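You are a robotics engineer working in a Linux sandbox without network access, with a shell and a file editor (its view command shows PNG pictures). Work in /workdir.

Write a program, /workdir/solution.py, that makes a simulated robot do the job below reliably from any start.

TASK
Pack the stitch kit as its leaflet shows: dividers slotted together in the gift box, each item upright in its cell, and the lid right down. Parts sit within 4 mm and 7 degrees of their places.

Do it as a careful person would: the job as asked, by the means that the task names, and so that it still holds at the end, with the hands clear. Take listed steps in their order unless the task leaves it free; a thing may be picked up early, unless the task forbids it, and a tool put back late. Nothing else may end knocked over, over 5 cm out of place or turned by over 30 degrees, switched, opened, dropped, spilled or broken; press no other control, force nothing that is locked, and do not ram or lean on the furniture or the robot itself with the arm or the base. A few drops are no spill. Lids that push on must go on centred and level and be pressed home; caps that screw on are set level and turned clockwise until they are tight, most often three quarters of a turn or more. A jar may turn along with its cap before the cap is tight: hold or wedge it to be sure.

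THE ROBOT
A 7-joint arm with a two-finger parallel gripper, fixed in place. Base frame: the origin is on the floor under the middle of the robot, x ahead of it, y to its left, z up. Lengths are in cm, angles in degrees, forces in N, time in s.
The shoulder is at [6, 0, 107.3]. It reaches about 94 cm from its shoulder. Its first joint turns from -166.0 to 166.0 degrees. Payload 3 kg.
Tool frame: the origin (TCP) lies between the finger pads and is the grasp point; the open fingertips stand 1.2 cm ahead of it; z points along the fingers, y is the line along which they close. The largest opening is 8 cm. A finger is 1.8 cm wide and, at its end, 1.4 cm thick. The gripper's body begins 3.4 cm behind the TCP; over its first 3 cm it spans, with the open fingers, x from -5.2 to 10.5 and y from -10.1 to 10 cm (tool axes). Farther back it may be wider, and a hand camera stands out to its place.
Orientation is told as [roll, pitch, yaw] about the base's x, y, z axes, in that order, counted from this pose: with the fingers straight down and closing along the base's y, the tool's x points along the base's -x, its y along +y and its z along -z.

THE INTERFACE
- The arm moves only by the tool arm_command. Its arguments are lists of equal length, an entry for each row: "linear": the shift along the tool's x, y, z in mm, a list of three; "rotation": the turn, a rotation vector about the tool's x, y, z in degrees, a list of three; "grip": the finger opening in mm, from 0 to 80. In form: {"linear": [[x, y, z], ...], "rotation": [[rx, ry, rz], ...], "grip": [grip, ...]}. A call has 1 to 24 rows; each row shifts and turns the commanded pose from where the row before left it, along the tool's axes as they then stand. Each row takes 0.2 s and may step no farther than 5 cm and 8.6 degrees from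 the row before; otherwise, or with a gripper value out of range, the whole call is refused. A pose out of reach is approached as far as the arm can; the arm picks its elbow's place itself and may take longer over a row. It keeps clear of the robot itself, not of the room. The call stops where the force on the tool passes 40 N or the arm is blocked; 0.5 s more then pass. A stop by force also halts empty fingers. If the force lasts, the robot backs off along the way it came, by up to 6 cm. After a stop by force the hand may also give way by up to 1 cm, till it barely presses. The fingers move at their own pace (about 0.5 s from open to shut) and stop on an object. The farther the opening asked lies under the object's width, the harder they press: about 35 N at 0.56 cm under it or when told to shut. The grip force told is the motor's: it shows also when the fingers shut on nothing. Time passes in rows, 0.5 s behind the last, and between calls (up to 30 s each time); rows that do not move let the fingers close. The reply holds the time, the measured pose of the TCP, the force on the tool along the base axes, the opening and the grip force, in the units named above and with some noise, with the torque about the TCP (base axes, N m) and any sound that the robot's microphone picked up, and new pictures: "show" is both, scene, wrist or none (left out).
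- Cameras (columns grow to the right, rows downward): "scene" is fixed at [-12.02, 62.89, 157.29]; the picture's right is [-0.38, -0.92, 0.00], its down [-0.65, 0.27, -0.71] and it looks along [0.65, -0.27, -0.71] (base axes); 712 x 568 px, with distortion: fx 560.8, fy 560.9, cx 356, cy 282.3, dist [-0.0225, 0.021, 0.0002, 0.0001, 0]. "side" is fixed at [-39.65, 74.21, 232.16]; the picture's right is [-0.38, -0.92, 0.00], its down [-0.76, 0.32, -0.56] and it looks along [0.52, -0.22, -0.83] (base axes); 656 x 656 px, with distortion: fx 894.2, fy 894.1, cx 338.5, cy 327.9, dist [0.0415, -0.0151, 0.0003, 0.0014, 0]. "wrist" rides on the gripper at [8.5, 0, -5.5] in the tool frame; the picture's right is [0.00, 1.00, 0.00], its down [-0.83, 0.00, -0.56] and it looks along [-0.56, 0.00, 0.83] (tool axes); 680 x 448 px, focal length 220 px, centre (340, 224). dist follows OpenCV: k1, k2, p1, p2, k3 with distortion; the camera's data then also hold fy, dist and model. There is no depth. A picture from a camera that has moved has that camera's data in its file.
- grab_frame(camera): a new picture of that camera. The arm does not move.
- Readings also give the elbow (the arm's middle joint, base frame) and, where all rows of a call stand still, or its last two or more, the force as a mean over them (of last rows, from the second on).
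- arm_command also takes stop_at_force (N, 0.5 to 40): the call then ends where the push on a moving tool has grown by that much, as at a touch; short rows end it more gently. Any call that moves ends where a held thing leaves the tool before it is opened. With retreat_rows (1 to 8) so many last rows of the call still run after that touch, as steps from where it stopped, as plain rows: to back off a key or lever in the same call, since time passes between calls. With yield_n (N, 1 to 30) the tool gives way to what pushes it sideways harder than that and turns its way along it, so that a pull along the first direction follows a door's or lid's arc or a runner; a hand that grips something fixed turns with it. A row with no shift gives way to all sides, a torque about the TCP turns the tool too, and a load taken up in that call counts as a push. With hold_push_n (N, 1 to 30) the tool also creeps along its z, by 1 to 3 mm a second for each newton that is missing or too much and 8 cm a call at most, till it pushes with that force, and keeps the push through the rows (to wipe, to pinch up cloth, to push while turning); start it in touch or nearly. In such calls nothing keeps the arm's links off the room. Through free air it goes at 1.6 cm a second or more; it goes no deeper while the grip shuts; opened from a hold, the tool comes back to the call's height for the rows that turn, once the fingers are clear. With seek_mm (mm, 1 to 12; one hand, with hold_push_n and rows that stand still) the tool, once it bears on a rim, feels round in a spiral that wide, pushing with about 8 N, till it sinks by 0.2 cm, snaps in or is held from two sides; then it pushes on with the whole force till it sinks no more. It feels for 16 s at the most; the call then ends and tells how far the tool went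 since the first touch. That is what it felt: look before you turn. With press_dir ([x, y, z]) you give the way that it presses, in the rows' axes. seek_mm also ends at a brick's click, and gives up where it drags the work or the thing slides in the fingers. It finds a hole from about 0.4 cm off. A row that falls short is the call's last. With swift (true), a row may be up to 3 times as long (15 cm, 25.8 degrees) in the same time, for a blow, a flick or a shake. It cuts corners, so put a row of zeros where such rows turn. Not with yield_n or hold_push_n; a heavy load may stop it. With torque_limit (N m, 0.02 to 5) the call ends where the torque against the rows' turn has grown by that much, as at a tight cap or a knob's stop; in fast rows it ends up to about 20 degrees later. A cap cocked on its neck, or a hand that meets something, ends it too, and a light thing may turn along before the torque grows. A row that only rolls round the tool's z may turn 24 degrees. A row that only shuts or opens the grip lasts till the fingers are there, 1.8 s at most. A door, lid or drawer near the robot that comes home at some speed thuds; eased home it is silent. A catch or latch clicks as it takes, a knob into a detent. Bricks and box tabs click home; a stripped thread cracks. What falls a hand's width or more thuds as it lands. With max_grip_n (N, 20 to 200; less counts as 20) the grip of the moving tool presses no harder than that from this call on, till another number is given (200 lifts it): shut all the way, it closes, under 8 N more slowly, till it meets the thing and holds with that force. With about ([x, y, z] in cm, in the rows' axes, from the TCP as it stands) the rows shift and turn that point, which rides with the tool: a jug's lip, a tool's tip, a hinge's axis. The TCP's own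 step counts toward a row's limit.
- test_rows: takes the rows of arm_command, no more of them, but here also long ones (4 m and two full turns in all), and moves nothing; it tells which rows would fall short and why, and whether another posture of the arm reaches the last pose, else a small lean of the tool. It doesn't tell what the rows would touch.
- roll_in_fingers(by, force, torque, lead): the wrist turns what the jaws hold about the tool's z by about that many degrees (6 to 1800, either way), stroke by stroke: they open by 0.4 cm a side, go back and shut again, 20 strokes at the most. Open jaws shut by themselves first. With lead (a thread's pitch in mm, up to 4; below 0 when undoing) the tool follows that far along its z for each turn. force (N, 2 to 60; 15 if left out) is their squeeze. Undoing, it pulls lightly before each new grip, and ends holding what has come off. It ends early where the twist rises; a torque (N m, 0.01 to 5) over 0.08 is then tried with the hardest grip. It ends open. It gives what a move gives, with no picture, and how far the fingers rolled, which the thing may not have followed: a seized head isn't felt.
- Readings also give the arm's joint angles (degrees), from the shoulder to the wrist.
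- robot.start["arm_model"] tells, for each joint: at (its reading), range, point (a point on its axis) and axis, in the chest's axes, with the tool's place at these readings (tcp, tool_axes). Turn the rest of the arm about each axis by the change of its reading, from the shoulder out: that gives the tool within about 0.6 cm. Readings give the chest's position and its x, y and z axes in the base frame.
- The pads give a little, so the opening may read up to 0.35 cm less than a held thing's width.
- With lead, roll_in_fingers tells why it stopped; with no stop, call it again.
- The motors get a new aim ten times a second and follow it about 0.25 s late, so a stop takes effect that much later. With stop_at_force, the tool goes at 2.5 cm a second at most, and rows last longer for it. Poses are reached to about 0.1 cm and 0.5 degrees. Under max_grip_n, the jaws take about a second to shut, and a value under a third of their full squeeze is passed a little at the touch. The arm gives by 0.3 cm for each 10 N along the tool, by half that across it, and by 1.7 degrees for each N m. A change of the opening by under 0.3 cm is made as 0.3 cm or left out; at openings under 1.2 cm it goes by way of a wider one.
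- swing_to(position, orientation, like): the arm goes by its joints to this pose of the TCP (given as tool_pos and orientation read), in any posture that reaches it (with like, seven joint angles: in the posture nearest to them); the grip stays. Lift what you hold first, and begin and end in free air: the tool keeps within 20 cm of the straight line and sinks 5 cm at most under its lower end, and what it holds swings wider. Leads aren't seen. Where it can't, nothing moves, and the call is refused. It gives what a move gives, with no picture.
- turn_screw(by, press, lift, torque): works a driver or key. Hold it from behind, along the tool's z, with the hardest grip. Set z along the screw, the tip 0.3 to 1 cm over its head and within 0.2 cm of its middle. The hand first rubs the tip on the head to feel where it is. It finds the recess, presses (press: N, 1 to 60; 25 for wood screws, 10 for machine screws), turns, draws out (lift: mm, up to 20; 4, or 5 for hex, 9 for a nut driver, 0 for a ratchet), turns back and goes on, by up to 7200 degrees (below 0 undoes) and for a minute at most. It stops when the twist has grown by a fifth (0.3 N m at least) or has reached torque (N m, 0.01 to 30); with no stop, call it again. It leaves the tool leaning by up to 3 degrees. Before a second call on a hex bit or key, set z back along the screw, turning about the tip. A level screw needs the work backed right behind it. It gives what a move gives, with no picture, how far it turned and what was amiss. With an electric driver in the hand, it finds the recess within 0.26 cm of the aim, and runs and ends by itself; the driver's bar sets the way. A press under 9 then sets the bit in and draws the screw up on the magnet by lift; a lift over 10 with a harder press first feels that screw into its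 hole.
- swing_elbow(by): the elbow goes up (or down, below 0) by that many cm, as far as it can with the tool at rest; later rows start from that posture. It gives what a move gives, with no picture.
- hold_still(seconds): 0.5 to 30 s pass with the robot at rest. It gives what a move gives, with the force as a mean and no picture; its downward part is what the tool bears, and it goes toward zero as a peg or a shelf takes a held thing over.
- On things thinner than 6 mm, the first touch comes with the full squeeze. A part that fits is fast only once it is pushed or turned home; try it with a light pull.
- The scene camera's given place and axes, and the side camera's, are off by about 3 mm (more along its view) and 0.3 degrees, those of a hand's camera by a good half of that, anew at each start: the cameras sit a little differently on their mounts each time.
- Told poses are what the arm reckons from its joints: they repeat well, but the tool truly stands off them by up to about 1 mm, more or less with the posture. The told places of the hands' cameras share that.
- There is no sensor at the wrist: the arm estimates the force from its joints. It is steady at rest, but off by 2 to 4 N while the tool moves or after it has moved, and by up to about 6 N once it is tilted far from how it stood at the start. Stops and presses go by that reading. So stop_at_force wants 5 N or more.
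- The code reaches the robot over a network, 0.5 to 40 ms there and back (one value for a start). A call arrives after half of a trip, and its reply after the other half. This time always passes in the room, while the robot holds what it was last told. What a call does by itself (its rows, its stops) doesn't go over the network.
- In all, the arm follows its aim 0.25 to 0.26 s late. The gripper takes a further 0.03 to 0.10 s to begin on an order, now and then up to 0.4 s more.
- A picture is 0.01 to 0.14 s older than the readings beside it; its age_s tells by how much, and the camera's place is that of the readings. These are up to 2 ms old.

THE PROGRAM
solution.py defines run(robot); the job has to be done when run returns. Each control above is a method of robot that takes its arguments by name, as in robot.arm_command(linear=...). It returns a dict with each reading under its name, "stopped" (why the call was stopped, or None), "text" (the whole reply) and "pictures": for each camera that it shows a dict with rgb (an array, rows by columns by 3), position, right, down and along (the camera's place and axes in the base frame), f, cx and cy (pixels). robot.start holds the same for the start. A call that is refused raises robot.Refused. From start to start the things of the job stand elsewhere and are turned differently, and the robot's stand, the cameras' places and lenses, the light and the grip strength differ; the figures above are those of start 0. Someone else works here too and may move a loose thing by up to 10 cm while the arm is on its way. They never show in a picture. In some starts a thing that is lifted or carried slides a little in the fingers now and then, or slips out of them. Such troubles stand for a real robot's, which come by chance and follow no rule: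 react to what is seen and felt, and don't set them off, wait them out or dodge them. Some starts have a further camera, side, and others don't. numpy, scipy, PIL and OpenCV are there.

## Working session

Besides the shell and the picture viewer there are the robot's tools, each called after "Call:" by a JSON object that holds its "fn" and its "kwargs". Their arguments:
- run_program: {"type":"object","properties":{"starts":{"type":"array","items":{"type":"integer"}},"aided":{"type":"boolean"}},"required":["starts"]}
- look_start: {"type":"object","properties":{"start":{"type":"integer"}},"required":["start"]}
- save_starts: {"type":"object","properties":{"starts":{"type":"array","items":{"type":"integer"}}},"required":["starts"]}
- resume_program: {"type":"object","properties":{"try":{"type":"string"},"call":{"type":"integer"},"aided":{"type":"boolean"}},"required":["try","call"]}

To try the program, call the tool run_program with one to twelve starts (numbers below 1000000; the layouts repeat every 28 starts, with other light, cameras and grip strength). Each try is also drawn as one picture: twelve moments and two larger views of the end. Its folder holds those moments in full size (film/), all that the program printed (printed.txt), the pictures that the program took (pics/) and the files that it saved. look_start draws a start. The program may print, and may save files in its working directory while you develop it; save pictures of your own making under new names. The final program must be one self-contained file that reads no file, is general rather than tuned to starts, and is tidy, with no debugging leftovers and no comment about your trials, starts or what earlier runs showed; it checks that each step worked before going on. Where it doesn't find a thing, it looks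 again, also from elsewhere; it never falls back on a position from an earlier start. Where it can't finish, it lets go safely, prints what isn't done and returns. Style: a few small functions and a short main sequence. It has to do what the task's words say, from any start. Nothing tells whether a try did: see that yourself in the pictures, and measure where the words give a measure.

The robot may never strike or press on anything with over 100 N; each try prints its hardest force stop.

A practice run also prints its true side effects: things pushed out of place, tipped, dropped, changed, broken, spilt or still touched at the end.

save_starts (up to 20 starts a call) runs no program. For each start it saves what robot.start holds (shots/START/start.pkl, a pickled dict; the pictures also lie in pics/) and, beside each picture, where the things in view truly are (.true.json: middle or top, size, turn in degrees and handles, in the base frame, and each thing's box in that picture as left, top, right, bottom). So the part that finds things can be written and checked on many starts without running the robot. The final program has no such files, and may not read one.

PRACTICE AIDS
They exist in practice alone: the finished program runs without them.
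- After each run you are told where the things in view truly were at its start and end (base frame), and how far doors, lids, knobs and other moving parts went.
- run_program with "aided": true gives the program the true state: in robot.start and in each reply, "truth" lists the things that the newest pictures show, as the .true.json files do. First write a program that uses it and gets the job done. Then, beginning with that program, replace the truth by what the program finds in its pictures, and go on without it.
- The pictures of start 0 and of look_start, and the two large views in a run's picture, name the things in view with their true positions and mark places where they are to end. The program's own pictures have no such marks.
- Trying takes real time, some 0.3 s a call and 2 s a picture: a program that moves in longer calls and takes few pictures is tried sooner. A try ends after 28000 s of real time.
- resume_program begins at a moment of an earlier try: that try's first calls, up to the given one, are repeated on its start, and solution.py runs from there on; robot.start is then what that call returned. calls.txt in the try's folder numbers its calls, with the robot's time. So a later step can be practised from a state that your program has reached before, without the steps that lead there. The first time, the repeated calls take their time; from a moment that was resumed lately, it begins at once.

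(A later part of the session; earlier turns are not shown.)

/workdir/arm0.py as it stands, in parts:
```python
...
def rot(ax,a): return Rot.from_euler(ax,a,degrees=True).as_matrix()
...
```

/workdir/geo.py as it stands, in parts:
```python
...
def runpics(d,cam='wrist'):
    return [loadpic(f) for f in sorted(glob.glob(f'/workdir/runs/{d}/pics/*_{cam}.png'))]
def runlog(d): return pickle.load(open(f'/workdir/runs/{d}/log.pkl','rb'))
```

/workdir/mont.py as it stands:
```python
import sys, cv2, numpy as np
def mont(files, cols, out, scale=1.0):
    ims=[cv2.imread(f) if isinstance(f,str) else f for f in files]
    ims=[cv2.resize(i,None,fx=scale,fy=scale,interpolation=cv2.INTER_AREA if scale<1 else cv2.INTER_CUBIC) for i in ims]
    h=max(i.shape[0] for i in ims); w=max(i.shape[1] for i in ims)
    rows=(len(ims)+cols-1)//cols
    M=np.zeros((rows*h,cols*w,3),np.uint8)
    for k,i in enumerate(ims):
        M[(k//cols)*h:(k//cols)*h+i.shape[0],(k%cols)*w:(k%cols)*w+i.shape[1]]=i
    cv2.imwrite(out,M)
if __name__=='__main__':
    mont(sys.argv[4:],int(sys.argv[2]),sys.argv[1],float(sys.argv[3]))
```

View /workdir/v/a.png

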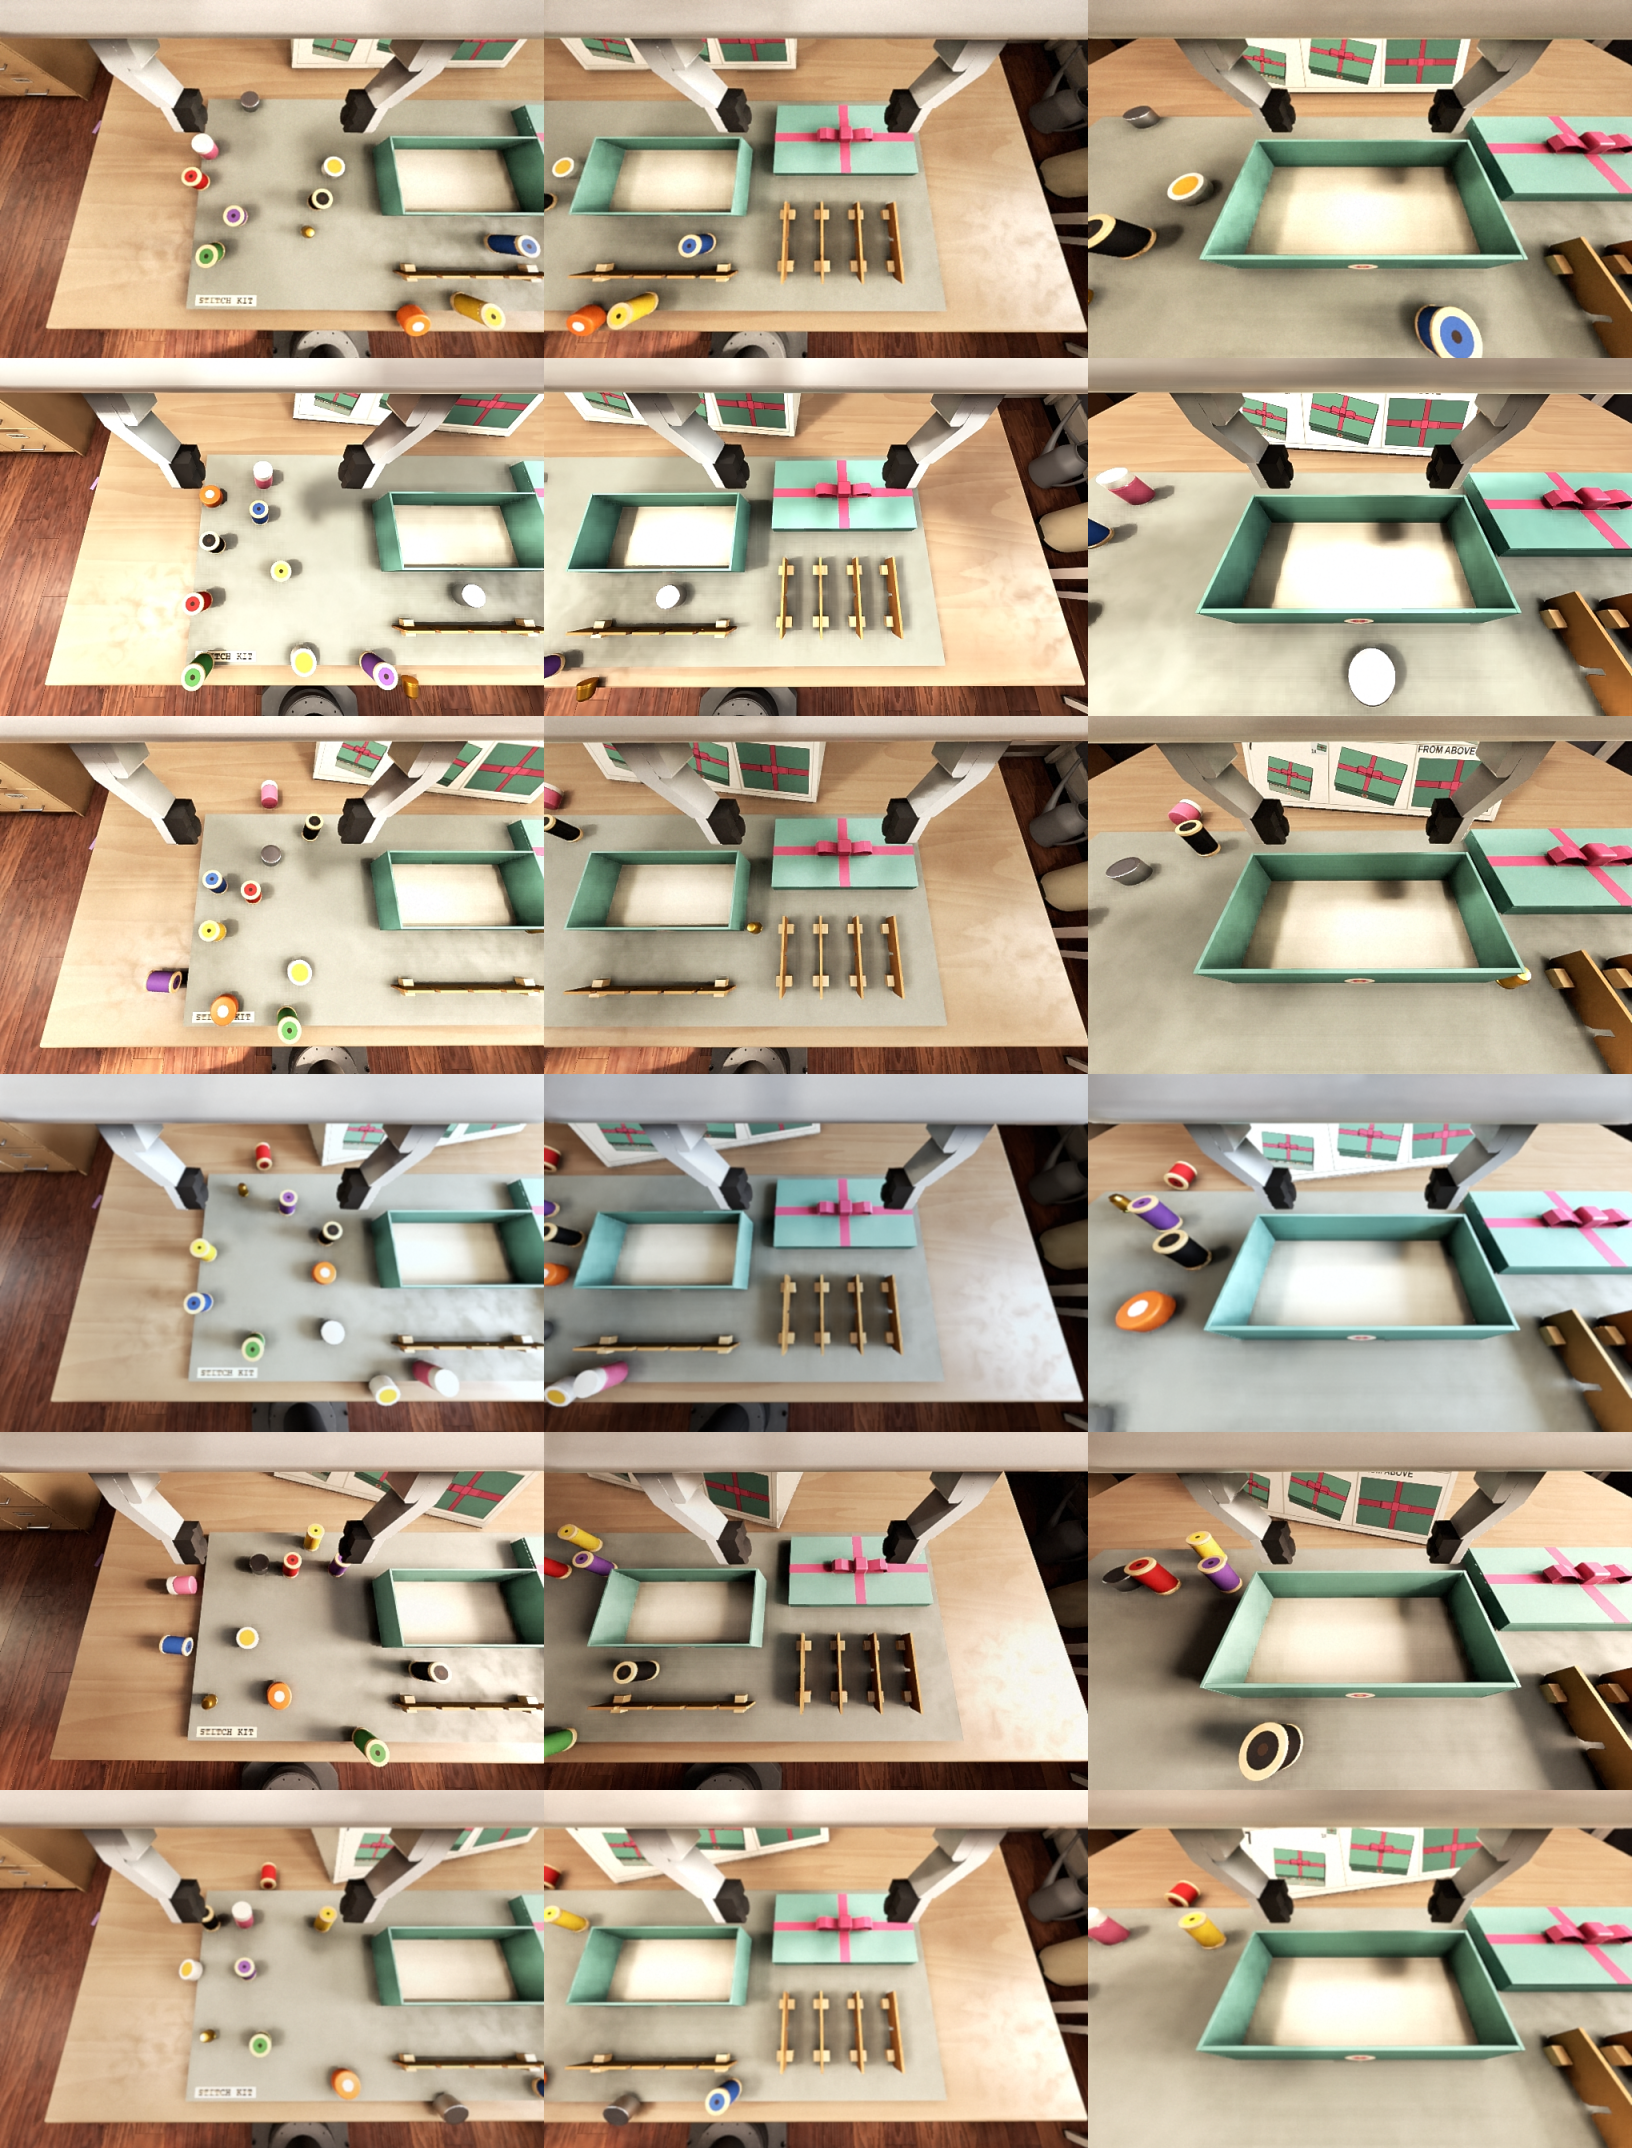

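```bash
cd /workdir; cat > vis0.py <<'EOF'
"""dev: free-form edge fitting for measuring dimensions"""
from geo import *
from arm0 import *
from scipy.ndimage import map_coordinates
from mont import mont
t_=np.arctan2(.5624,.8269); N=np.array([[0,1,0],[-np.cos(t_),0,-np.sin(t_)],[-np.sin(t_),0,np.cos(t_)]]).T
NOM=np.array([8.5,0,-5.5])
class Vw:
    def __init__(s,c):
        s.c=c; s.img=c['rgb'].astype(np.float32); C=np.array([c['right'],c['down'],c['along']]).T
        s.R=Rot.from_matrix(C@N.T).as_matrix(); s.p=c['position']-s.R@NOM; s.m=np.zeros(6)
    def cam(s,m=None):
        m=s.m if m is None else m
        return s.p+s.R@(NOM+m[:3]), s.R@Rot.from_rotvec(m[3:],degrees=True).as_matrix()@N
    def proj(s,P,m=None):
        e,C=s.cam(m); q=(P-e)@C
        return q[...,:2]/np.maximum(q[...,2:],1e-3)*219.9+[PP[0],PP[1]]
    def samp(s,px):
        sh=px.shape[:-1]; p=px.reshape(-1,2)
        return np.stack([map_coordinates(s.img[...,k],[p[:,1],p[:,0]],order=1,mode='nearest') for k in range(3)],-1).reshape(*sh,3)
PP=[339.5,223.5]
def seg(a,b,n):
    t=(np.arange(n)+.5)/n; a=np.array(a,float);b=np.array(b,float)
    return np.stack([a+t[:,None]*(b-a),np.tile((b-a)/np.linalg.norm(b-a),(n,1))],1)
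def match(v,E,w,R,m=None):
    """E (n,2,3) point,tangent; w channel or None"""
    px=v.proj(E[:,0],m); d=v.proj(E[:,0]+.01*E[:,1],m)-px; d/=np.linalg.norm(d,axis=1,keepdims=True)+1e-12
    n=np.stack([-d[:,1],d[:,0]],1); s=np.arange(-R-1,R+1.01,.25)
    prof=sum(v.samp(px[:,None]+s[None,:,None]*n[:,None]+k*d[:,None]) for k in (-1,0,1))/3
    g=prof[:,8:]-prof[:,:-8]; s=s[4:-4]
    g=np.linalg.norm(g,axis=2) if w is None else np.abs(g@np.array(w,float))
    i=np.argmax(g,1); pk=g[np.arange(len(g)),i]
    k=np.maximum(g-.6*pk[:,None],0)*(np.abs(s[None]-s[i][:,None])<2)
    off=(k*s).sum(1)/(k.sum(1)+1e-9)
    ok=(px[:,0]>3)&(px[:,0]<676)&(px[:,1]>3)&(px[:,1]<385)&(i>0)&(i<len(s)-1)
    return px+off[:,None]*n,n,np.minimum(pk/15,1)**2*ok
def solve(fun,x0,sig,radii=(8,5,3,2,2,2)):
    """fun(x,sel)-> list of (view,E,w,m); sel=x used for visibility"""
    x=np.array(x0,float); x0=x.copy(); sig=np.array(sig,float)
    for R in radii:
        M=[match(v,E,w,R,m) for v,E,w,m in fun(x,x)]; xs=x.copy()
        res=lambda y:np.concatenate([((v.proj(E[:,0],m)-q)*n).sum(1) for (v,E,w,m),(q,n,_) in zip(fun(y,xs),M)])
        W=np.concatenate([a[2] for a in M])
        for it in range(3):
            r=res(x); J=np.stack([(res(x+1e-4*e)-r)/1e-4 for e in np.eye(len(x))],1)
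            w=W/(1+(r/(R/4))**2)
            x-=np.linalg.solve(J.T@(J*w[:,None])+np.diag(1/sig**2),J.T@(w*r)+(x-x0)/sig**2)
    r=res(x); return x,np.median(np.abs(r[W>.5])),(W>.5).mean()
def pose(x,y,z,yaw): return np.array([x,y,z]),rot('z',yaw)
def place(E,p,R): return np.stack([E[:,0]@R.T+p,E[:,1]@R.T],1)
def draw(v,E,m=None,k=3,crop=None):
    im=cv2.resize(v.c['rgb'][...,::-1].copy(),None,fx=k,fy=k,interpolation=cv2.INTER_CUBIC)
    P=v.proj(E[:,0],m)
    for p in P: cv2.circle(im,tuple(np.round((p+.5)*k-.5).astype(int)),1,(255,0,255),-1)
    if crop: 
        a=np.maximum(P.min(0)-crop,0)*k; b=(P.max(0)+crop)*k; im=im[int(a[1]):int(b[1]),int(a[0]):int(b[0])]
    return im[::-1,::-1]
EOF
cat > m1.py <<'EOF'
from vis0 import *
import json
def boxE(d,p,R,eye):
    A,B,a,b,h,fl=d; e=R.T@(eye-p); out=[]
    for ax,O,I,Lo,Li in ((0,A,a,B,b),(1,B,b,A,a)):
        for s in (-1,1):
            f=lambda u,v,z:[s*u,v,z] if ax==0 else [v,s*u,z]
            n=30 if ax else 16
            if s*e[ax]>(10.7 if ax==0 else 5.5):
                out+=[seg(f(I,-Li*.5,0),f(I,Li*.5,0),n),seg(f(O,-Lo,-h),f(O,Lo,-h),n//3)]
            else:
                out+=[seg(f(O,-Lo,0),f(O,Lo,0),n),seg(f(I,-Li*.5,-fl),f(I,Li*.5,-fl),n//3)]
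    return place(np.concatenate(out),p,R)
res={}
for s in (1,5,8,18,26,27):
    P=runpics(f'006_start{s}'); b=runlog(f'006_start{s}')[0][2]['truth'][0]['centre']
    Vs=[Vw(P[k]) for k in (1,2,3,7,8,10,11)]
    def fun(x,xs): return [(v,boxE(x[10:],*pose(*x[:4]),v.cam()[0]),(-1,1,0),x[4:10]) for v in Vs]
    x,r,ok=solve(fun,[b[0],b[1],79.5,-45,0,0,0,0,0,0,10.9,5.65,10.6,5.35,4.6,4.3],[1,1,1,3]+[.3]*6+[.3]*6)
    print(s,(x[:4]-[b[0],b[1],79.5,-45]).round(2),x[4:10].round(2),x[10:].round(3),round(r,2),round(ok,2)); res[s]=x
    for v in Vs:
        y,r,ok=solve(lambda y,ys:[(v,boxE(x[10:],*pose(*y),v.cam()[0]),(-1,1,0),x[4:10])],x[:4],[1,1,1,3],(3,2,2))
        if s in (1,18): print('      ',(y-x[:4]).round(3),round(r,2))
pickle.dump(res,open('m1.pkl','wb'))
EOF
python3 m1.py
```

```text
1 [-0.04 -0.08 -0.05  0.01] [-0.14  0.06 -0.06 -0.04  0.09 -0.08] [10.917  5.656 10.569  5.354  4.445  4.099] 0.2 0.95
       [-0.049  0.031  0.031  0.05 ] 0.13
       [ 0.064 -0.02  -0.002 -0.007] 0.22
       [ 0.005 -0.014  0.022 -0.116] 0.15
       [-0.006 -0.008 -0.019  0.011] 0.15
       [ 0.002  0.008  0.036 -0.011] 0.18
       [ 0.014  0.006 -0.004  0.081] 0.12
       [-0.01   0.008  0.003  0.015] 0.14
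5 [ 0.03 -0.12 -0.16  0.09] [-0.1   0.04  0.29  0.19  0.11  0.17] [10.831  5.599 10.518  5.319  4.438  4.12 ] 0.22 0.9
8 [ 0.17 -0.06 -0.08  0.02] [-0.13 -0.19  0.29 -0.25  0.18  0.09] [10.931  5.65  10.615  5.372  4.521  4.159] 0.16 0.95
18 [ 0.03  0.02 -0.   -0.01] [ 0.03  0.01 -0.45 -0.05  0.16  0.08] [10.953  5.667 10.601  5.383  4.449  4.1  ] 0.21 0.93
       [ 0.144 -0.07  -0.222  0.049] 0.22
       [ 0.01  -0.008  0.023 -0.019] 0.19
       [ 0.007 -0.004 -0.004  0.047] 0.24
       [-0.002 -0.008 -0.01  -0.014] 0.11
       [0.001 0.008 0.028 0.016] 0.21
       [ 0.024  0.018 -0.017 -0.009] 0.16
       [-0.004 -0.     0.019  0.02 ] 0.11
26 [-0.03 -0.11 -0.02 -0.02] [-0.01  0.08 -0.15 -0.05  0.13  0.12] [10.909  5.638 10.584  5.339  4.483  4.116] 0.2 0.9
27 [-0.2  -0.04 -0.13  0.03] [-0.19  0.11 -0.    0.12  0.02  0.19] [10.951  5.659 10.579  5.35   4.376  4.042] 0.19 0.94
```

```bash
cd /workdir; cat > m2.py <<'EOF'
import vis0
from vis0 import *
def boxE(d,p,R,eye):
    A,B,a,b=d; e=R.T@(eye-p); out=[]
    for ax,O,I,Lo,Li in ((0,A,a,B,b),(1,B,b,A,a)):
        for s in (-1,1):
            f=lambda u,v,z:[s*u,v,z] if ax==0 else [v,s*u,z]
            n=30 if ax else 16
            if s*e[ax]>(10.7 if ax==0 else 5.5): out+=[seg(f(I,-Li*.5,0),f(I,Li*.5,0),n)]
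            else: out+=[seg(f(O,-Lo,0),f(O,Lo,0),n)]
    return place(np.concatenate(out),p,R)
res={};I=[]
for pp in ([339.5,223.5],[340,224]):
  vis0.PP[:]=pp; X=[]
  for s in (1,5,8,18,26,27):
    P=runpics(f'006_start{s}'); b=runlog(f'006_start{s}')[0][2]['truth'][0]['centre']
    Vs=[Vw(P[k]) for k in (2,3,7,8,10,11)]
    def fun(x,xs): return [(v,boxE([10.9+x[10],5.65+x[10],10.6-x[10],5.35-x[10]],*pose(*x[:4]),v.cam()[0]),(-1,1,0),x[4:10]) for v in Vs]
    x,r,ok=solve(fun,[b[0],b[1],79.5,-45,0,0,0,0,0,0,0],[1,1,1,3]+[.3]*7)
    print(s,(x[:4]-[b[0],b[1],79.5,-45]).round(2),x[4:10].round(2),x[10:].round(3),round(r,3),round(ok,2)); res[s,pp[0]]=x; X.append(x)
    if pp[0]==340:
        v=Vs[2]; v.m=x[4:10]; v.p=np.zeros(3); v.R=np.eye(3)
        C=np.array([[x_,sg*y,z] for sg in (1,) for x_ in (-.875,.875) for y in (4.05,4.87) for z in (-.65,1.2)])
        I.append(draw(v,np.stack([C,C],1),k=5,crop=12))
  print(np.mean(X,0)[4:].round(3))
pickle.dump(res,open('m2.pkl','wb')); mont(I,6,'v/a.png')
EOF
python3 m2.py
```

```text
1 [-0.05 -0.09 -0.06 -0.07] [-0.14  0.08 -0.07 -0.04  0.12 -0.01] [0.026] 0.199 0.96
5 [ 0.02 -0.13 -0.17  0.03] [-0.02  0.09  0.18  0.31  0.09  0.27] [0.002] 0.275 0.91
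8 [ 0.16 -0.06 -0.04  0.11] [-0.15 -0.2   0.28 -0.24  0.16  0.01] [-0.004] 0.138 0.96
18 [ 0.02  0.02  0.02 -0.02] [-0.01 -0.   -0.45 -0.09  0.18  0.08] [0.019] 0.173 0.96
26 [-0.04 -0.1  -0.    0.03] [ 0.01  0.08 -0.18 -0.04  0.11  0.09] [0.006] 0.189 0.94
27 [-0.2  -0.05 -0.09  0.07] [-0.2   0.12 -0.05  0.16  0.04  0.16] [0.025] 0.194 0.95
[-0.086  0.027 -0.049  0.012  0.115  0.098  0.012]
1 [-0.05 -0.09 -0.05 -0.11] [-0.15  0.11 -0.11 -0.05  0.04 -0.02] [0.029] 0.198 0.96
5 [ 0.02 -0.13 -0.15 -0.02] [-0.04  0.12  0.12  0.3   0.05  0.27] [0.012] 0.277 0.91
8 [ 0.16 -0.06 -0.02  0.07] [-0.16 -0.17  0.24 -0.26  0.09  0.  ] [0.002] 0.135 0.96
18 [ 0.01  0.02  0.03 -0.06] [-0.02  0.03 -0.48 -0.12  0.1   0.07] [0.023] 0.187 0.96
26 [-0.04 -0.1   0.01  0.  ] [ 0.    0.1  -0.2  -0.06  0.01  0.07] [0.008] 0.181 0.95
27 [-0.2  -0.05 -0.08  0.03] [-0.21  0.15 -0.09  0.15 -0.04  0.15] [0.03] 0.21 0.95
[-0.097  0.057 -0.085 -0.005  0.043  0.088  0.017]
```

View /workdir/v/a.png

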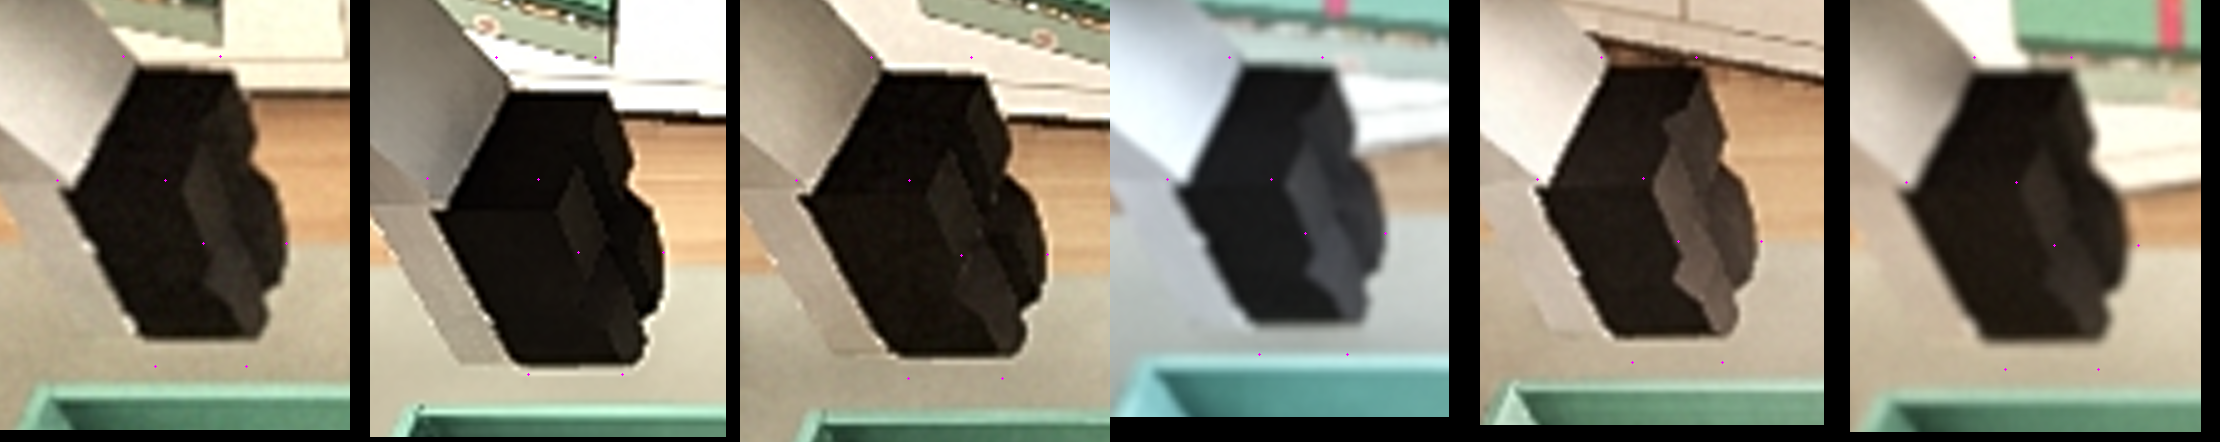

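```bash
cd /workdir; cat > m3.py <<'EOF'
import vis0
from vis0 import *
vis0.PP[:]=[339.5,223.5]
def padE(d,w):
    hx,z0,z1,yo,yf,yt=d; out=[]
    for s in (-1,1):
        out+=[seg([-hx,s*(w+.25),z0],[-hx,s*(w+.8),z0],8),seg([hx,s*(w+.3),z1],[hx,s*(w+.75),z1],8),
              seg([-hx*.8,s*(w+yo),z0],[hx*.7,s*(w+yo),z0],8),seg([hx,s*(w+yf),z0+.15],[hx,s*(w+yt),z1-.1],8)]
    return np.concatenate(out)
P=runpics('005_start0')[1:]; Vs=[]
for c,w in zip(P+[runpics('004_start0')[10]],(0,.22,1.01,2.02,2.99,5,7.99)):
    v=Vw(c); v.p=np.zeros(3); v.R=np.eye(3); Vs.append((v,w/2))
x,r,ok=solve(lambda x,xs:[(v,padE(x[:6],w),(1,1,1),np.r_[x[6:9],0,0,0]) for v,w in Vs],[.875,-.55,1.0,.85,.85,.85,0,0,0],[.001,.3,.3,.3,.3,.3,.3,.3,.3],(5,3,2,2,2))
print(x.round(3),r,ok)
x,r,ok=solve(lambda x,xs:[(v,padE(x[:6],w),(1,1,1),np.r_[x[6:9],0,0,0]) for v,w in Vs],x,[.3,.3,.3,.3,.3,.3,.3,.3,.3],(5,3,2,2,2))
print(x.round(3),r,ok)
res=pickle.load(open('m2.pkl','rb'))
for s in (1,5,8,18,26,27):
    P=runpics(f'006_start{s}'); m=res[s,339.5][4:10]
    for k in (1,7):
        v=Vw(P[k]); v.p=np.zeros(3); v.R=np.eye(3)
        y,r,ok=solve(lambda y,ys:[(v,padE(x[:6],4),(1,1,1),np.r_[y,m[3:]])],[0,0,0],[.3]*3,(10,8,5,3,2,2))
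        print(s,y.round(3),'minus BA',(y-m[:3]).round(3),round(r,2),ok)
I=[]
def crop(c,p,r=2.6,n=330):
    v=Vw(c); q=v.proj(np.array(p)); e,C=v.cam(); d=np.array(p)-e; D=np.linalg.norm(d); z=d/D; x=np.cross(z,[0,0,1.]); x/=np.linalg.norm(x); y=np.cross(z,x)
    g=np.linspace(-r,r,n); G=np.array(p)+g[None,:,None]*x+g[:,None,None]*y
    px=v.proj(G).astype(np.float32); return cv2.remap(c['rgb'][...,::-1].copy(),px[...,0],px[...,1],cv2.INTER_CUBIC)
for s in (1,5,8,26,27):
    L=[d for n,k,d in runlog(f'006_start{s}') if 'wrist' in d['pictures']]; P=runpics(f'006_start{s}')
    for c,d in list(zip(P,L))[12:]:
        t=min([t for t in L[0]['truth']+d['truth'] if t['size'][0]<4],key=lambda t:np.linalg.norm(np.array(t['centre'])[:2]-d['tool_pos'][:2]))
        if 'spool' not in t['name'] or t['tilt'] or len(I)<2: I.append(crop(c,t['centre']))
P=runpics('004_start0'); I.append(crop(P[16],[40.1,54.3,75.8]))
mont(I,6,'v/a.png')
EOF
python3 m3.py
```

```text
[ 0.875 -0.549  0.904  0.795  0.91   0.897 -0.1    0.13   0.095] 0.08320728978383471 0.9308035714285714
[ 0.838 -0.571  0.931  0.786  0.921  0.91  -0.099  0.13   0.09 ] 0.07202261649227083 0.9308035714285714
1 [-0.157  0.106 -0.1  ] minus BA [-0.013  0.026 -0.026] 0.16 1.0
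1 [-0.159  0.106 -0.1  ] minus BA [-0.015  0.026 -0.026] 0.21 1.0
5 [-0.097  0.078 -0.008] minus BA [-0.079 -0.013 -0.189] 0.23 1.0
5 [-0.108  0.08  -0.006] minus BA [-0.09  -0.011 -0.187] 0.14 1.0
8 [-0.211 -0.173  0.246] minus BA [-0.066  0.026 -0.034] 0.18 1.0
8 [-0.218 -0.171  0.25 ] minus BA [-0.073  0.028 -0.03 ] 0.18 1.0
18 [ 0.008  0.035 -0.468] minus BA [ 0.019  0.037 -0.022] 0.17 1.0
18 [ 0.01   0.032 -0.469] minus BA [ 0.021  0.034 -0.023] 0.22 1.0
26 [-0.033  0.07  -0.163] minus BA [-0.039 -0.006  0.019] 0.12 1.0
26 [-0.035  0.071 -0.159] minus BA [-0.041 -0.005  0.022] 0.15 1.0
27 [-0.236  0.084 -0.05 ] minus BA [-0.032 -0.031  0.   ] 0.19 0.984375
27 [-0.235  0.082 -0.046] minus BA [-0.031 -0.034  0.004] 0.18 1.0
```

View /workdir/v/a.png

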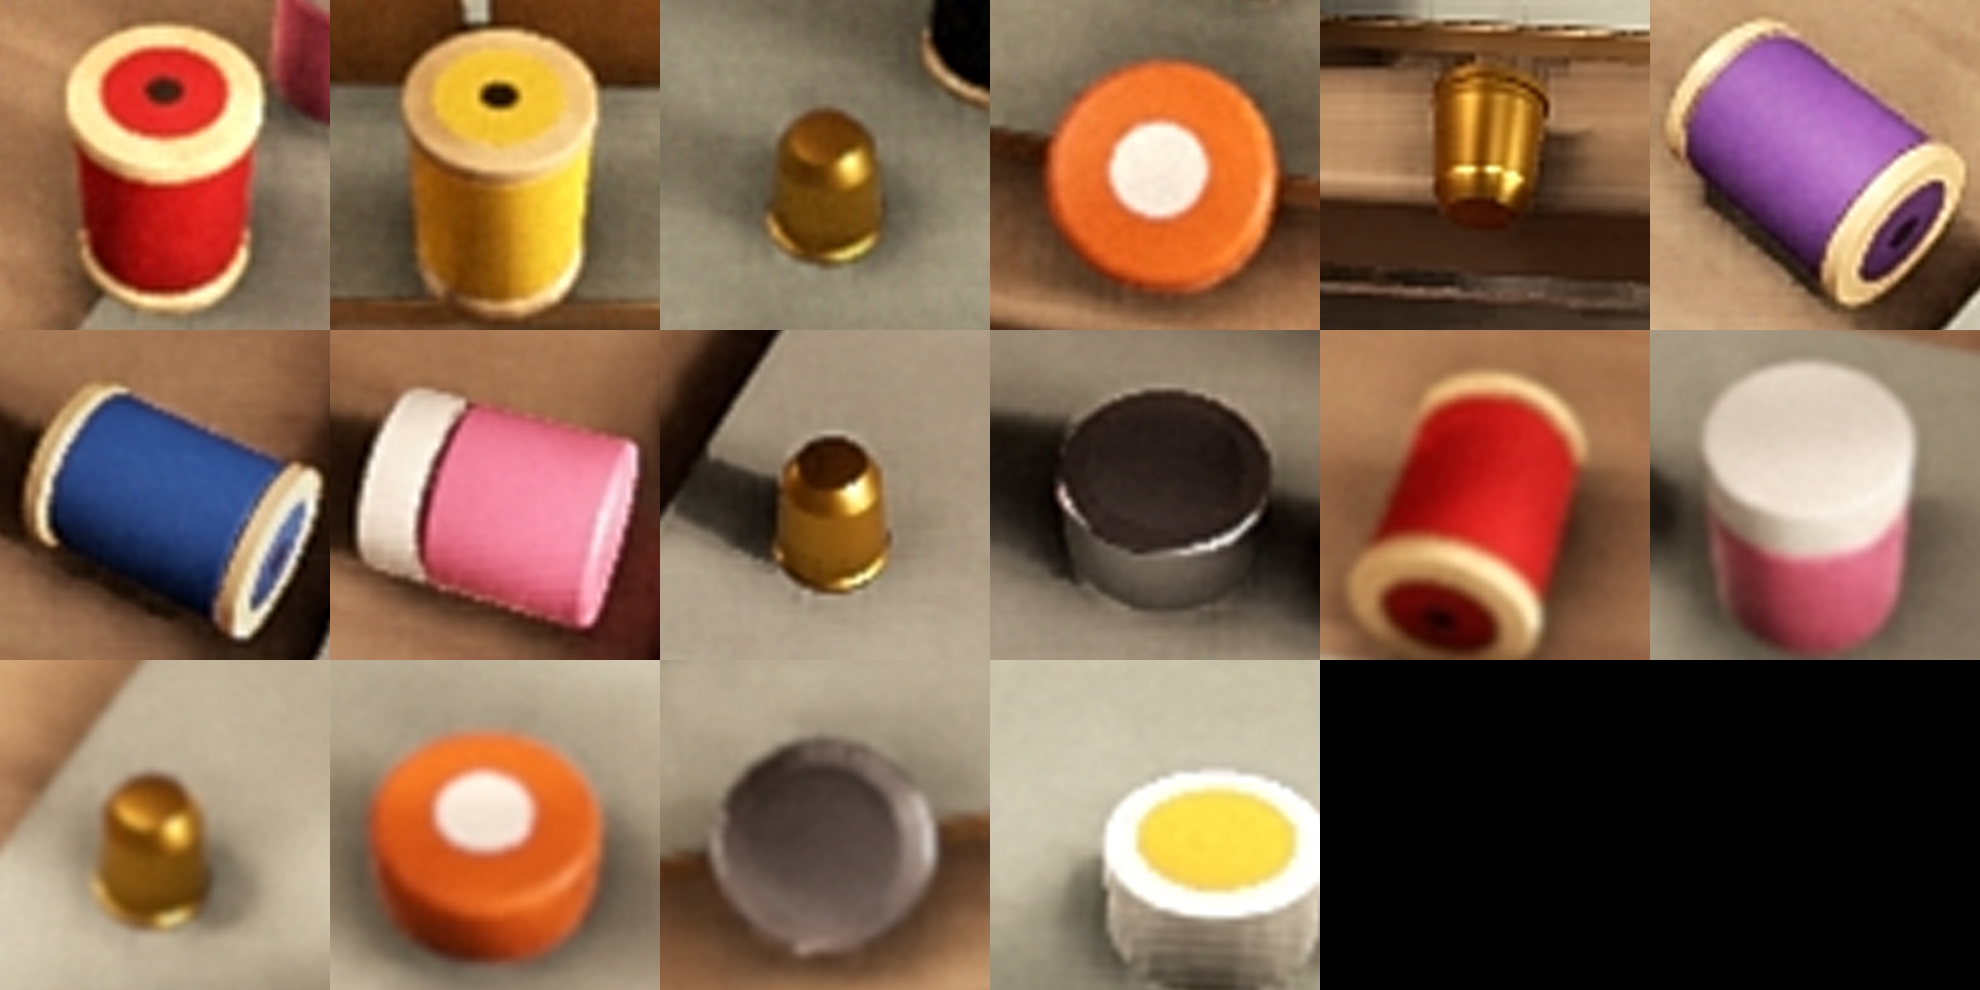

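```bash
cd /workdir; cat > m4.py <<'EOF'
import vis0
from vis0 import *
res=pickle.load(open('m2.pkl','rb')); s=8; x=res[s,339.5]
P=runpics(f'006_start{s}'); b=x[:3]*[1,1,0]; W=lambda u,v,z:b+u*U+v*V+z*Z
def rect(c,o,ex,ey,rx,ry,k,m=x[4:10]):
    v=Vw(c); v.m=m; gx=np.arange(rx[0],rx[1],1/k); gy=np.arange(ry[1],ry[0],-1/k)
    px=v.proj(o+gx[None,:,None]*ex+gy[:,None,None]*ey).astype(np.float32); im=cv2.remap(c['rgb'][...,::-1].copy(),px[...,0],px[...,1],cv2.INTER_CUBIC)
    for t in range(int(np.ceil(rx[0])),int(rx[1])+1):
        X=int((t-rx[0])*k); cv2.line(im,(X,0),(X,12),(255,0,255),1); cv2.putText(im,str(t),(X+2,24),0,.45,(255,0,0),1)
    for t in range(int(np.ceil(ry[0])),int(ry[1])+1):
        Y=int((ry[1]-t)*k); cv2.line(im,(0,Y),(12,Y),(255,0,255),1); cv2.putText(im,str(t),(14,Y+4),0,.45,(255,0,0),1)
    return im
A=rect(P[6],W(0,-13.65,74.86),U,Z,(-11,11),(-.5,3.7),80)
Q=runpics('004_start0')
b0=np.array([63.3,42.1,0])
B=rect(Q[18],b0+22.75*U-9*V+74.9*Z,-V,Z,(-6,6),(-.5,3.7),73,np.array([-.1,.13,.09,0,0,0]))
B2=rect(P[9],W(17.4,-9,74.86),-V,Z,(-6,6),(-.5,3.7),73)
C=rect(P[4],W(24,8,76.6),U,V,(-12,12),(-7,7),36.5)
D=rect(P[5],W(24,7.2,74.86),U,Z,(-6,6),(-2,5.0),73)
I=[A,np.hstack([B,B2]),np.hstack([C[:511],D[:511]])]
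w=max(i.shape[1] for i in I); cv2.imwrite('v/a.png',np.vstack([np.pad(i,((0,4),(0,w-i.shape[1]),(0,0))) for i in I]))
EOF
python3 m4.py
```

```text
(no output)
```

View /workdir/v/a.png

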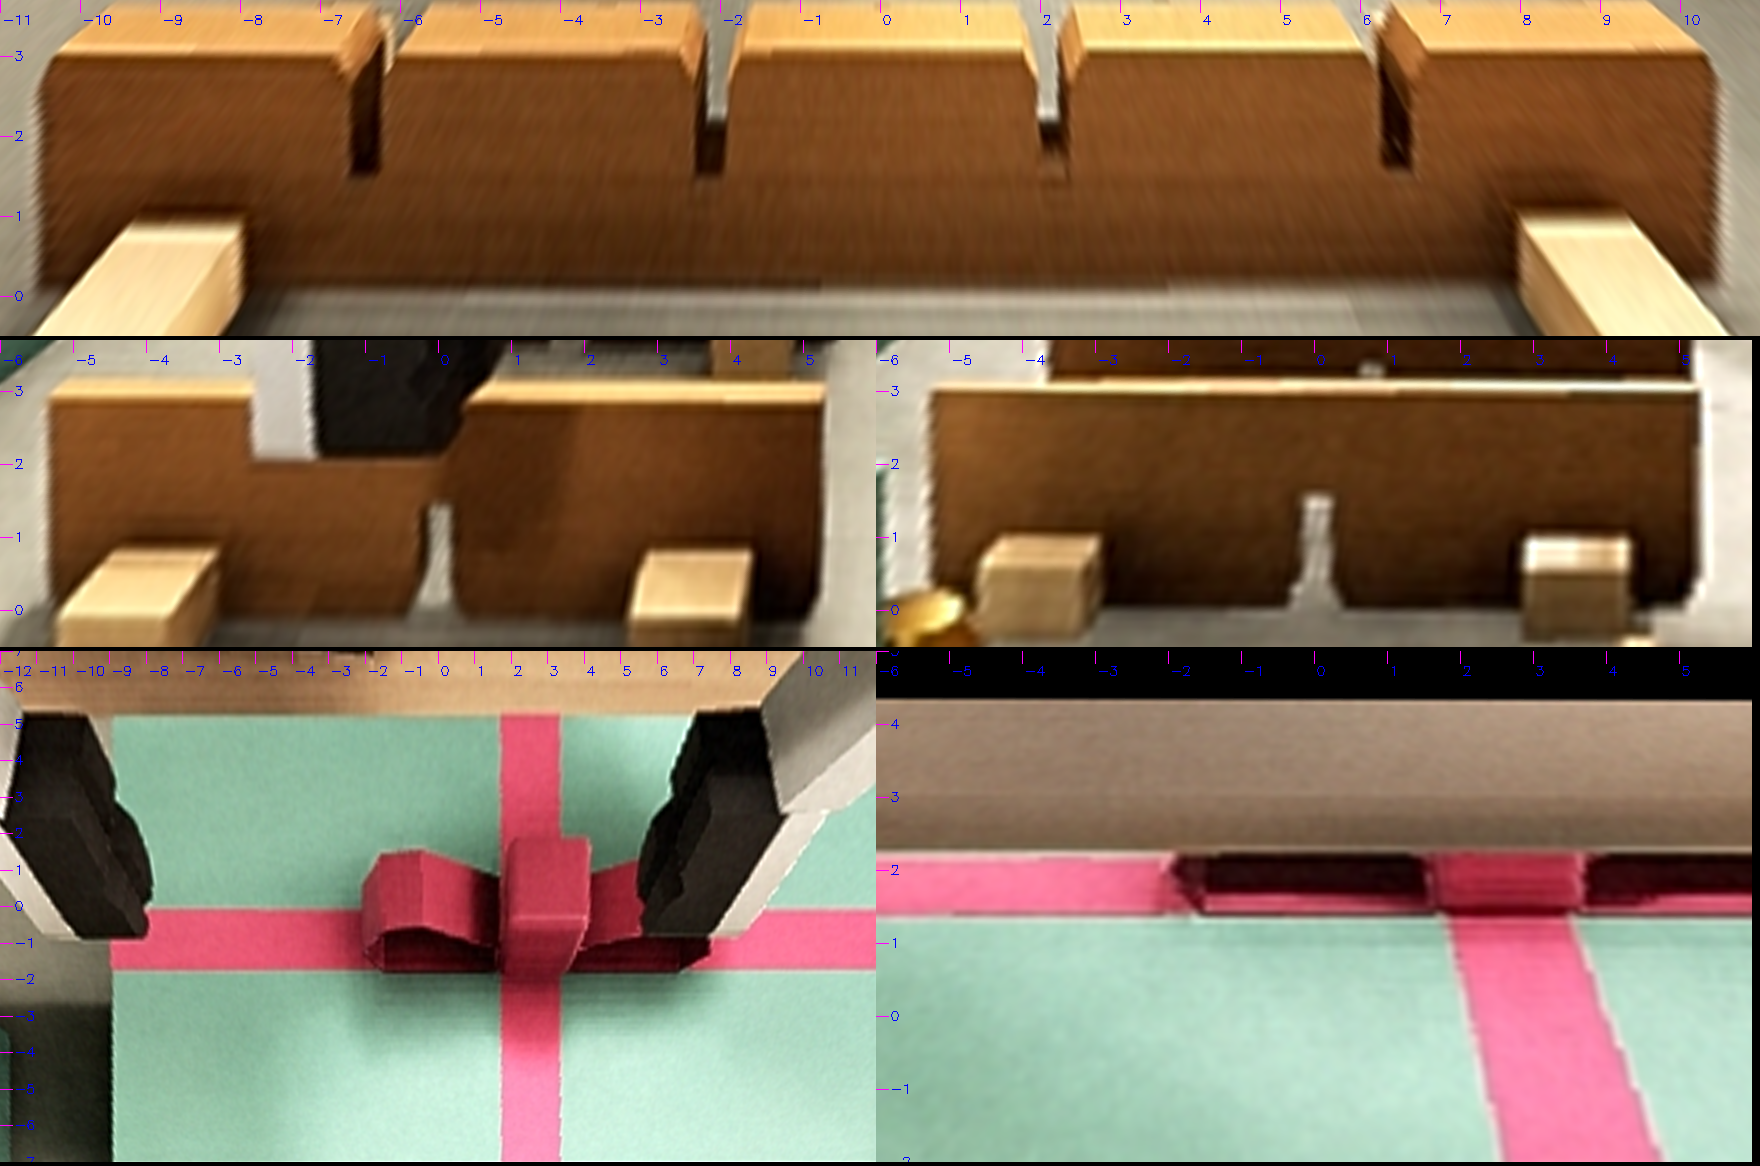

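```bash
cd /workdir; cat > m5.py <<'EOF'
import vis0
from vis0 import *
from scipy.spatial import ConvexHull
res=pickle.load(open('m2.pkl','rb'))
def lidE(d,p,R,eye):
    A,B,rb,h=d; e=R.T@(eye-p); out=[]
    for ax,O,Lo in ((0,A,B),(1,B,A)):
        for s in (-1,1):
            f=lambda u,v,z:[s*u,v,z] if ax==0 else [v,s*u,z]
            n=30 if ax else 16
            out+=[seg(f(O,-Lo,0),f(O,Lo,0),n)]
            if s*e[ax]>(14 if ax==0 else 9): out+=[seg(f(O,-Lo,-h),f(O,Lo,-h),n)]
            for t in (-1,1): out+=[seg(f(O*.55,t*rb,0),f(O*.95,t*rb,0),6)]
    return place(np.concatenate(out),p,R)
def knotE(d,p,R):
    a,b,h=d; C=[[-a,-b,h],[a,-b,h],[a,b,h],[-a,b,h]]
    return place(np.concatenate([seg(C[i],C[(i+1)%4],8) for i in range(4)]),p,R)
I=[]
for s in (1,8,18,27):
    x=res[s,339.5]; P=runpics(f'006_start{s}'); b=x[:3]*[1,1,0]; W=lambda u,v,z:b+u*U+v*V+z*Z
    Vs=[Vw(P[k]) for k in (3,4,5,7)]
    for v in Vs: v.m=x[4:10]
    y,r,ok=solve(lambda y,ys:[(v,lidE(y[4:],*pose(*y[:4]),v.cam()[0]),None,None) for v in Vs],[*W(26.5,7.1,76.6),-45,11.4,6.1,.8,1.7],[1,1,1,3,.5,.5,.3,.5],(10,8,5,3,2,2))
    print(s,((y[:3]-b)@U).round(2),((y[:3]-b)@V).round(2),(y[2]-x[2]+4.6).round(2),y[3:].round(2),r,ok)
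    k,r,ok=solve(lambda k,ks:[(v,knotE(k,*pose(*y[:4])),None,None) for v in Vs[:3]],[.95,.95,1.6],[.3,.3,.5],(5,3,2,2)); print('   knot',k.round(2),r,ok)
    if s==8:
        for v in Vs[1:3]: I.append(draw(v,knotE(k,*pose(*y[:4])),k=5,crop=55))
        I.append(draw(Vs[0],lidE(y[4:],*pose(*y[:4]),Vs[0].cam()[0]),k=3,crop=15))
mont(I,3,'v/a.png')
def circ(r,z,n=24,a0=0,a1=2*np.pi):
    a=np.linspace(a0,a1,n,endpoint=False); return np.stack([np.stack([r*np.cos(a),r*np.sin(a),z+0*a],1),np.stack([-np.sin(a),np.cos(a),0*a],1)],1)
P=runpics('004_start0'); Vs=[Vw(P[k]) for k in (1,9,12,15,16)]
for v in Vs: v.m=np.array([-.07,.13,.1,0,0,0])
p0=tri([P[15],P[16]],[(679-340,447-300),(679-340,447-162)]); print(p0)
y,r,ok=solve(lambda y,ys:[(v,place(np.concatenate([circ(y[3],0),circ(y[4],0)]),y[:3],np.eye(3)),None,None) for v in Vs],[*p0,1.6,1.1],[1,1,1,.3,.3],(4,3,2,2)); print('white tin',y.round(2),r,ok)
for nm,c,rs in (('blue',[58.1,33.6,78.7],[1.4,.9,.25]),('tape',[56.2,66.8,76.6],[1.65,.7])):
    Vs=[Vw(P[k]) for k in ((1,9,10,11,12) if nm=='blue' else (2,3,4,7,8))]
    for v in Vs: v.m=np.array([-.07,.13,.1,0,0,0])
    y,r,ok=solve(lambda y,ys:[(v,place(np.concatenate([circ(q,0) for q in y[3:]]),y[:3],np.eye(3)),None,None) for v in Vs],c+rs,[1,1,1]+[.3]*len(rs),(4,3,2,2)); print(nm,y.round(2),r,ok)
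EOF
python3 m5.py
```

```text
1 26.58 7.01 1.9 [-44.97  11.41   6.05   0.8    1.84] 0.3505947773189363 0.7183908045977011
   knot [0.97 1.07 1.73] 0.3223081525842733 0.5520833333333334
8 26.49 6.99 1.9 [-44.99  11.31   6.09   0.8    1.87] 0.21210742573771327 0.7140804597701149
   knot [0.96 1.02 1.66] 0.34131362959975886 0.625
18 26.6 7.0 1.86 [-45.13  11.4    6.11   0.79   1.81] 0.14742891265940908 0.7169540229885057
   knot [1.02 1.08 1.64] 0.3515433321946776 0.5729166666666666
27 26.46 7.04 1.94 [-44.89  11.33   6.07   0.79   1.86] 0.19062641818600876 0.7126436781609196
   knot [1.   1.09 1.65] 0.3204780945071573 0.6041666666666666
[39.95397931 52.58383569 76.55274079]
white tin [39.84 52.81 76.55  1.65  1.17] 0.4248397319458823 0.9625
blue [58.12 33.71 78.6   1.42  0.96  0.29] 0.5206218826684308 0.9388888888888889
tape [56.29 66.88 76.73  1.68  0.71] 0.6137908331963161 0.8791666666666667
```

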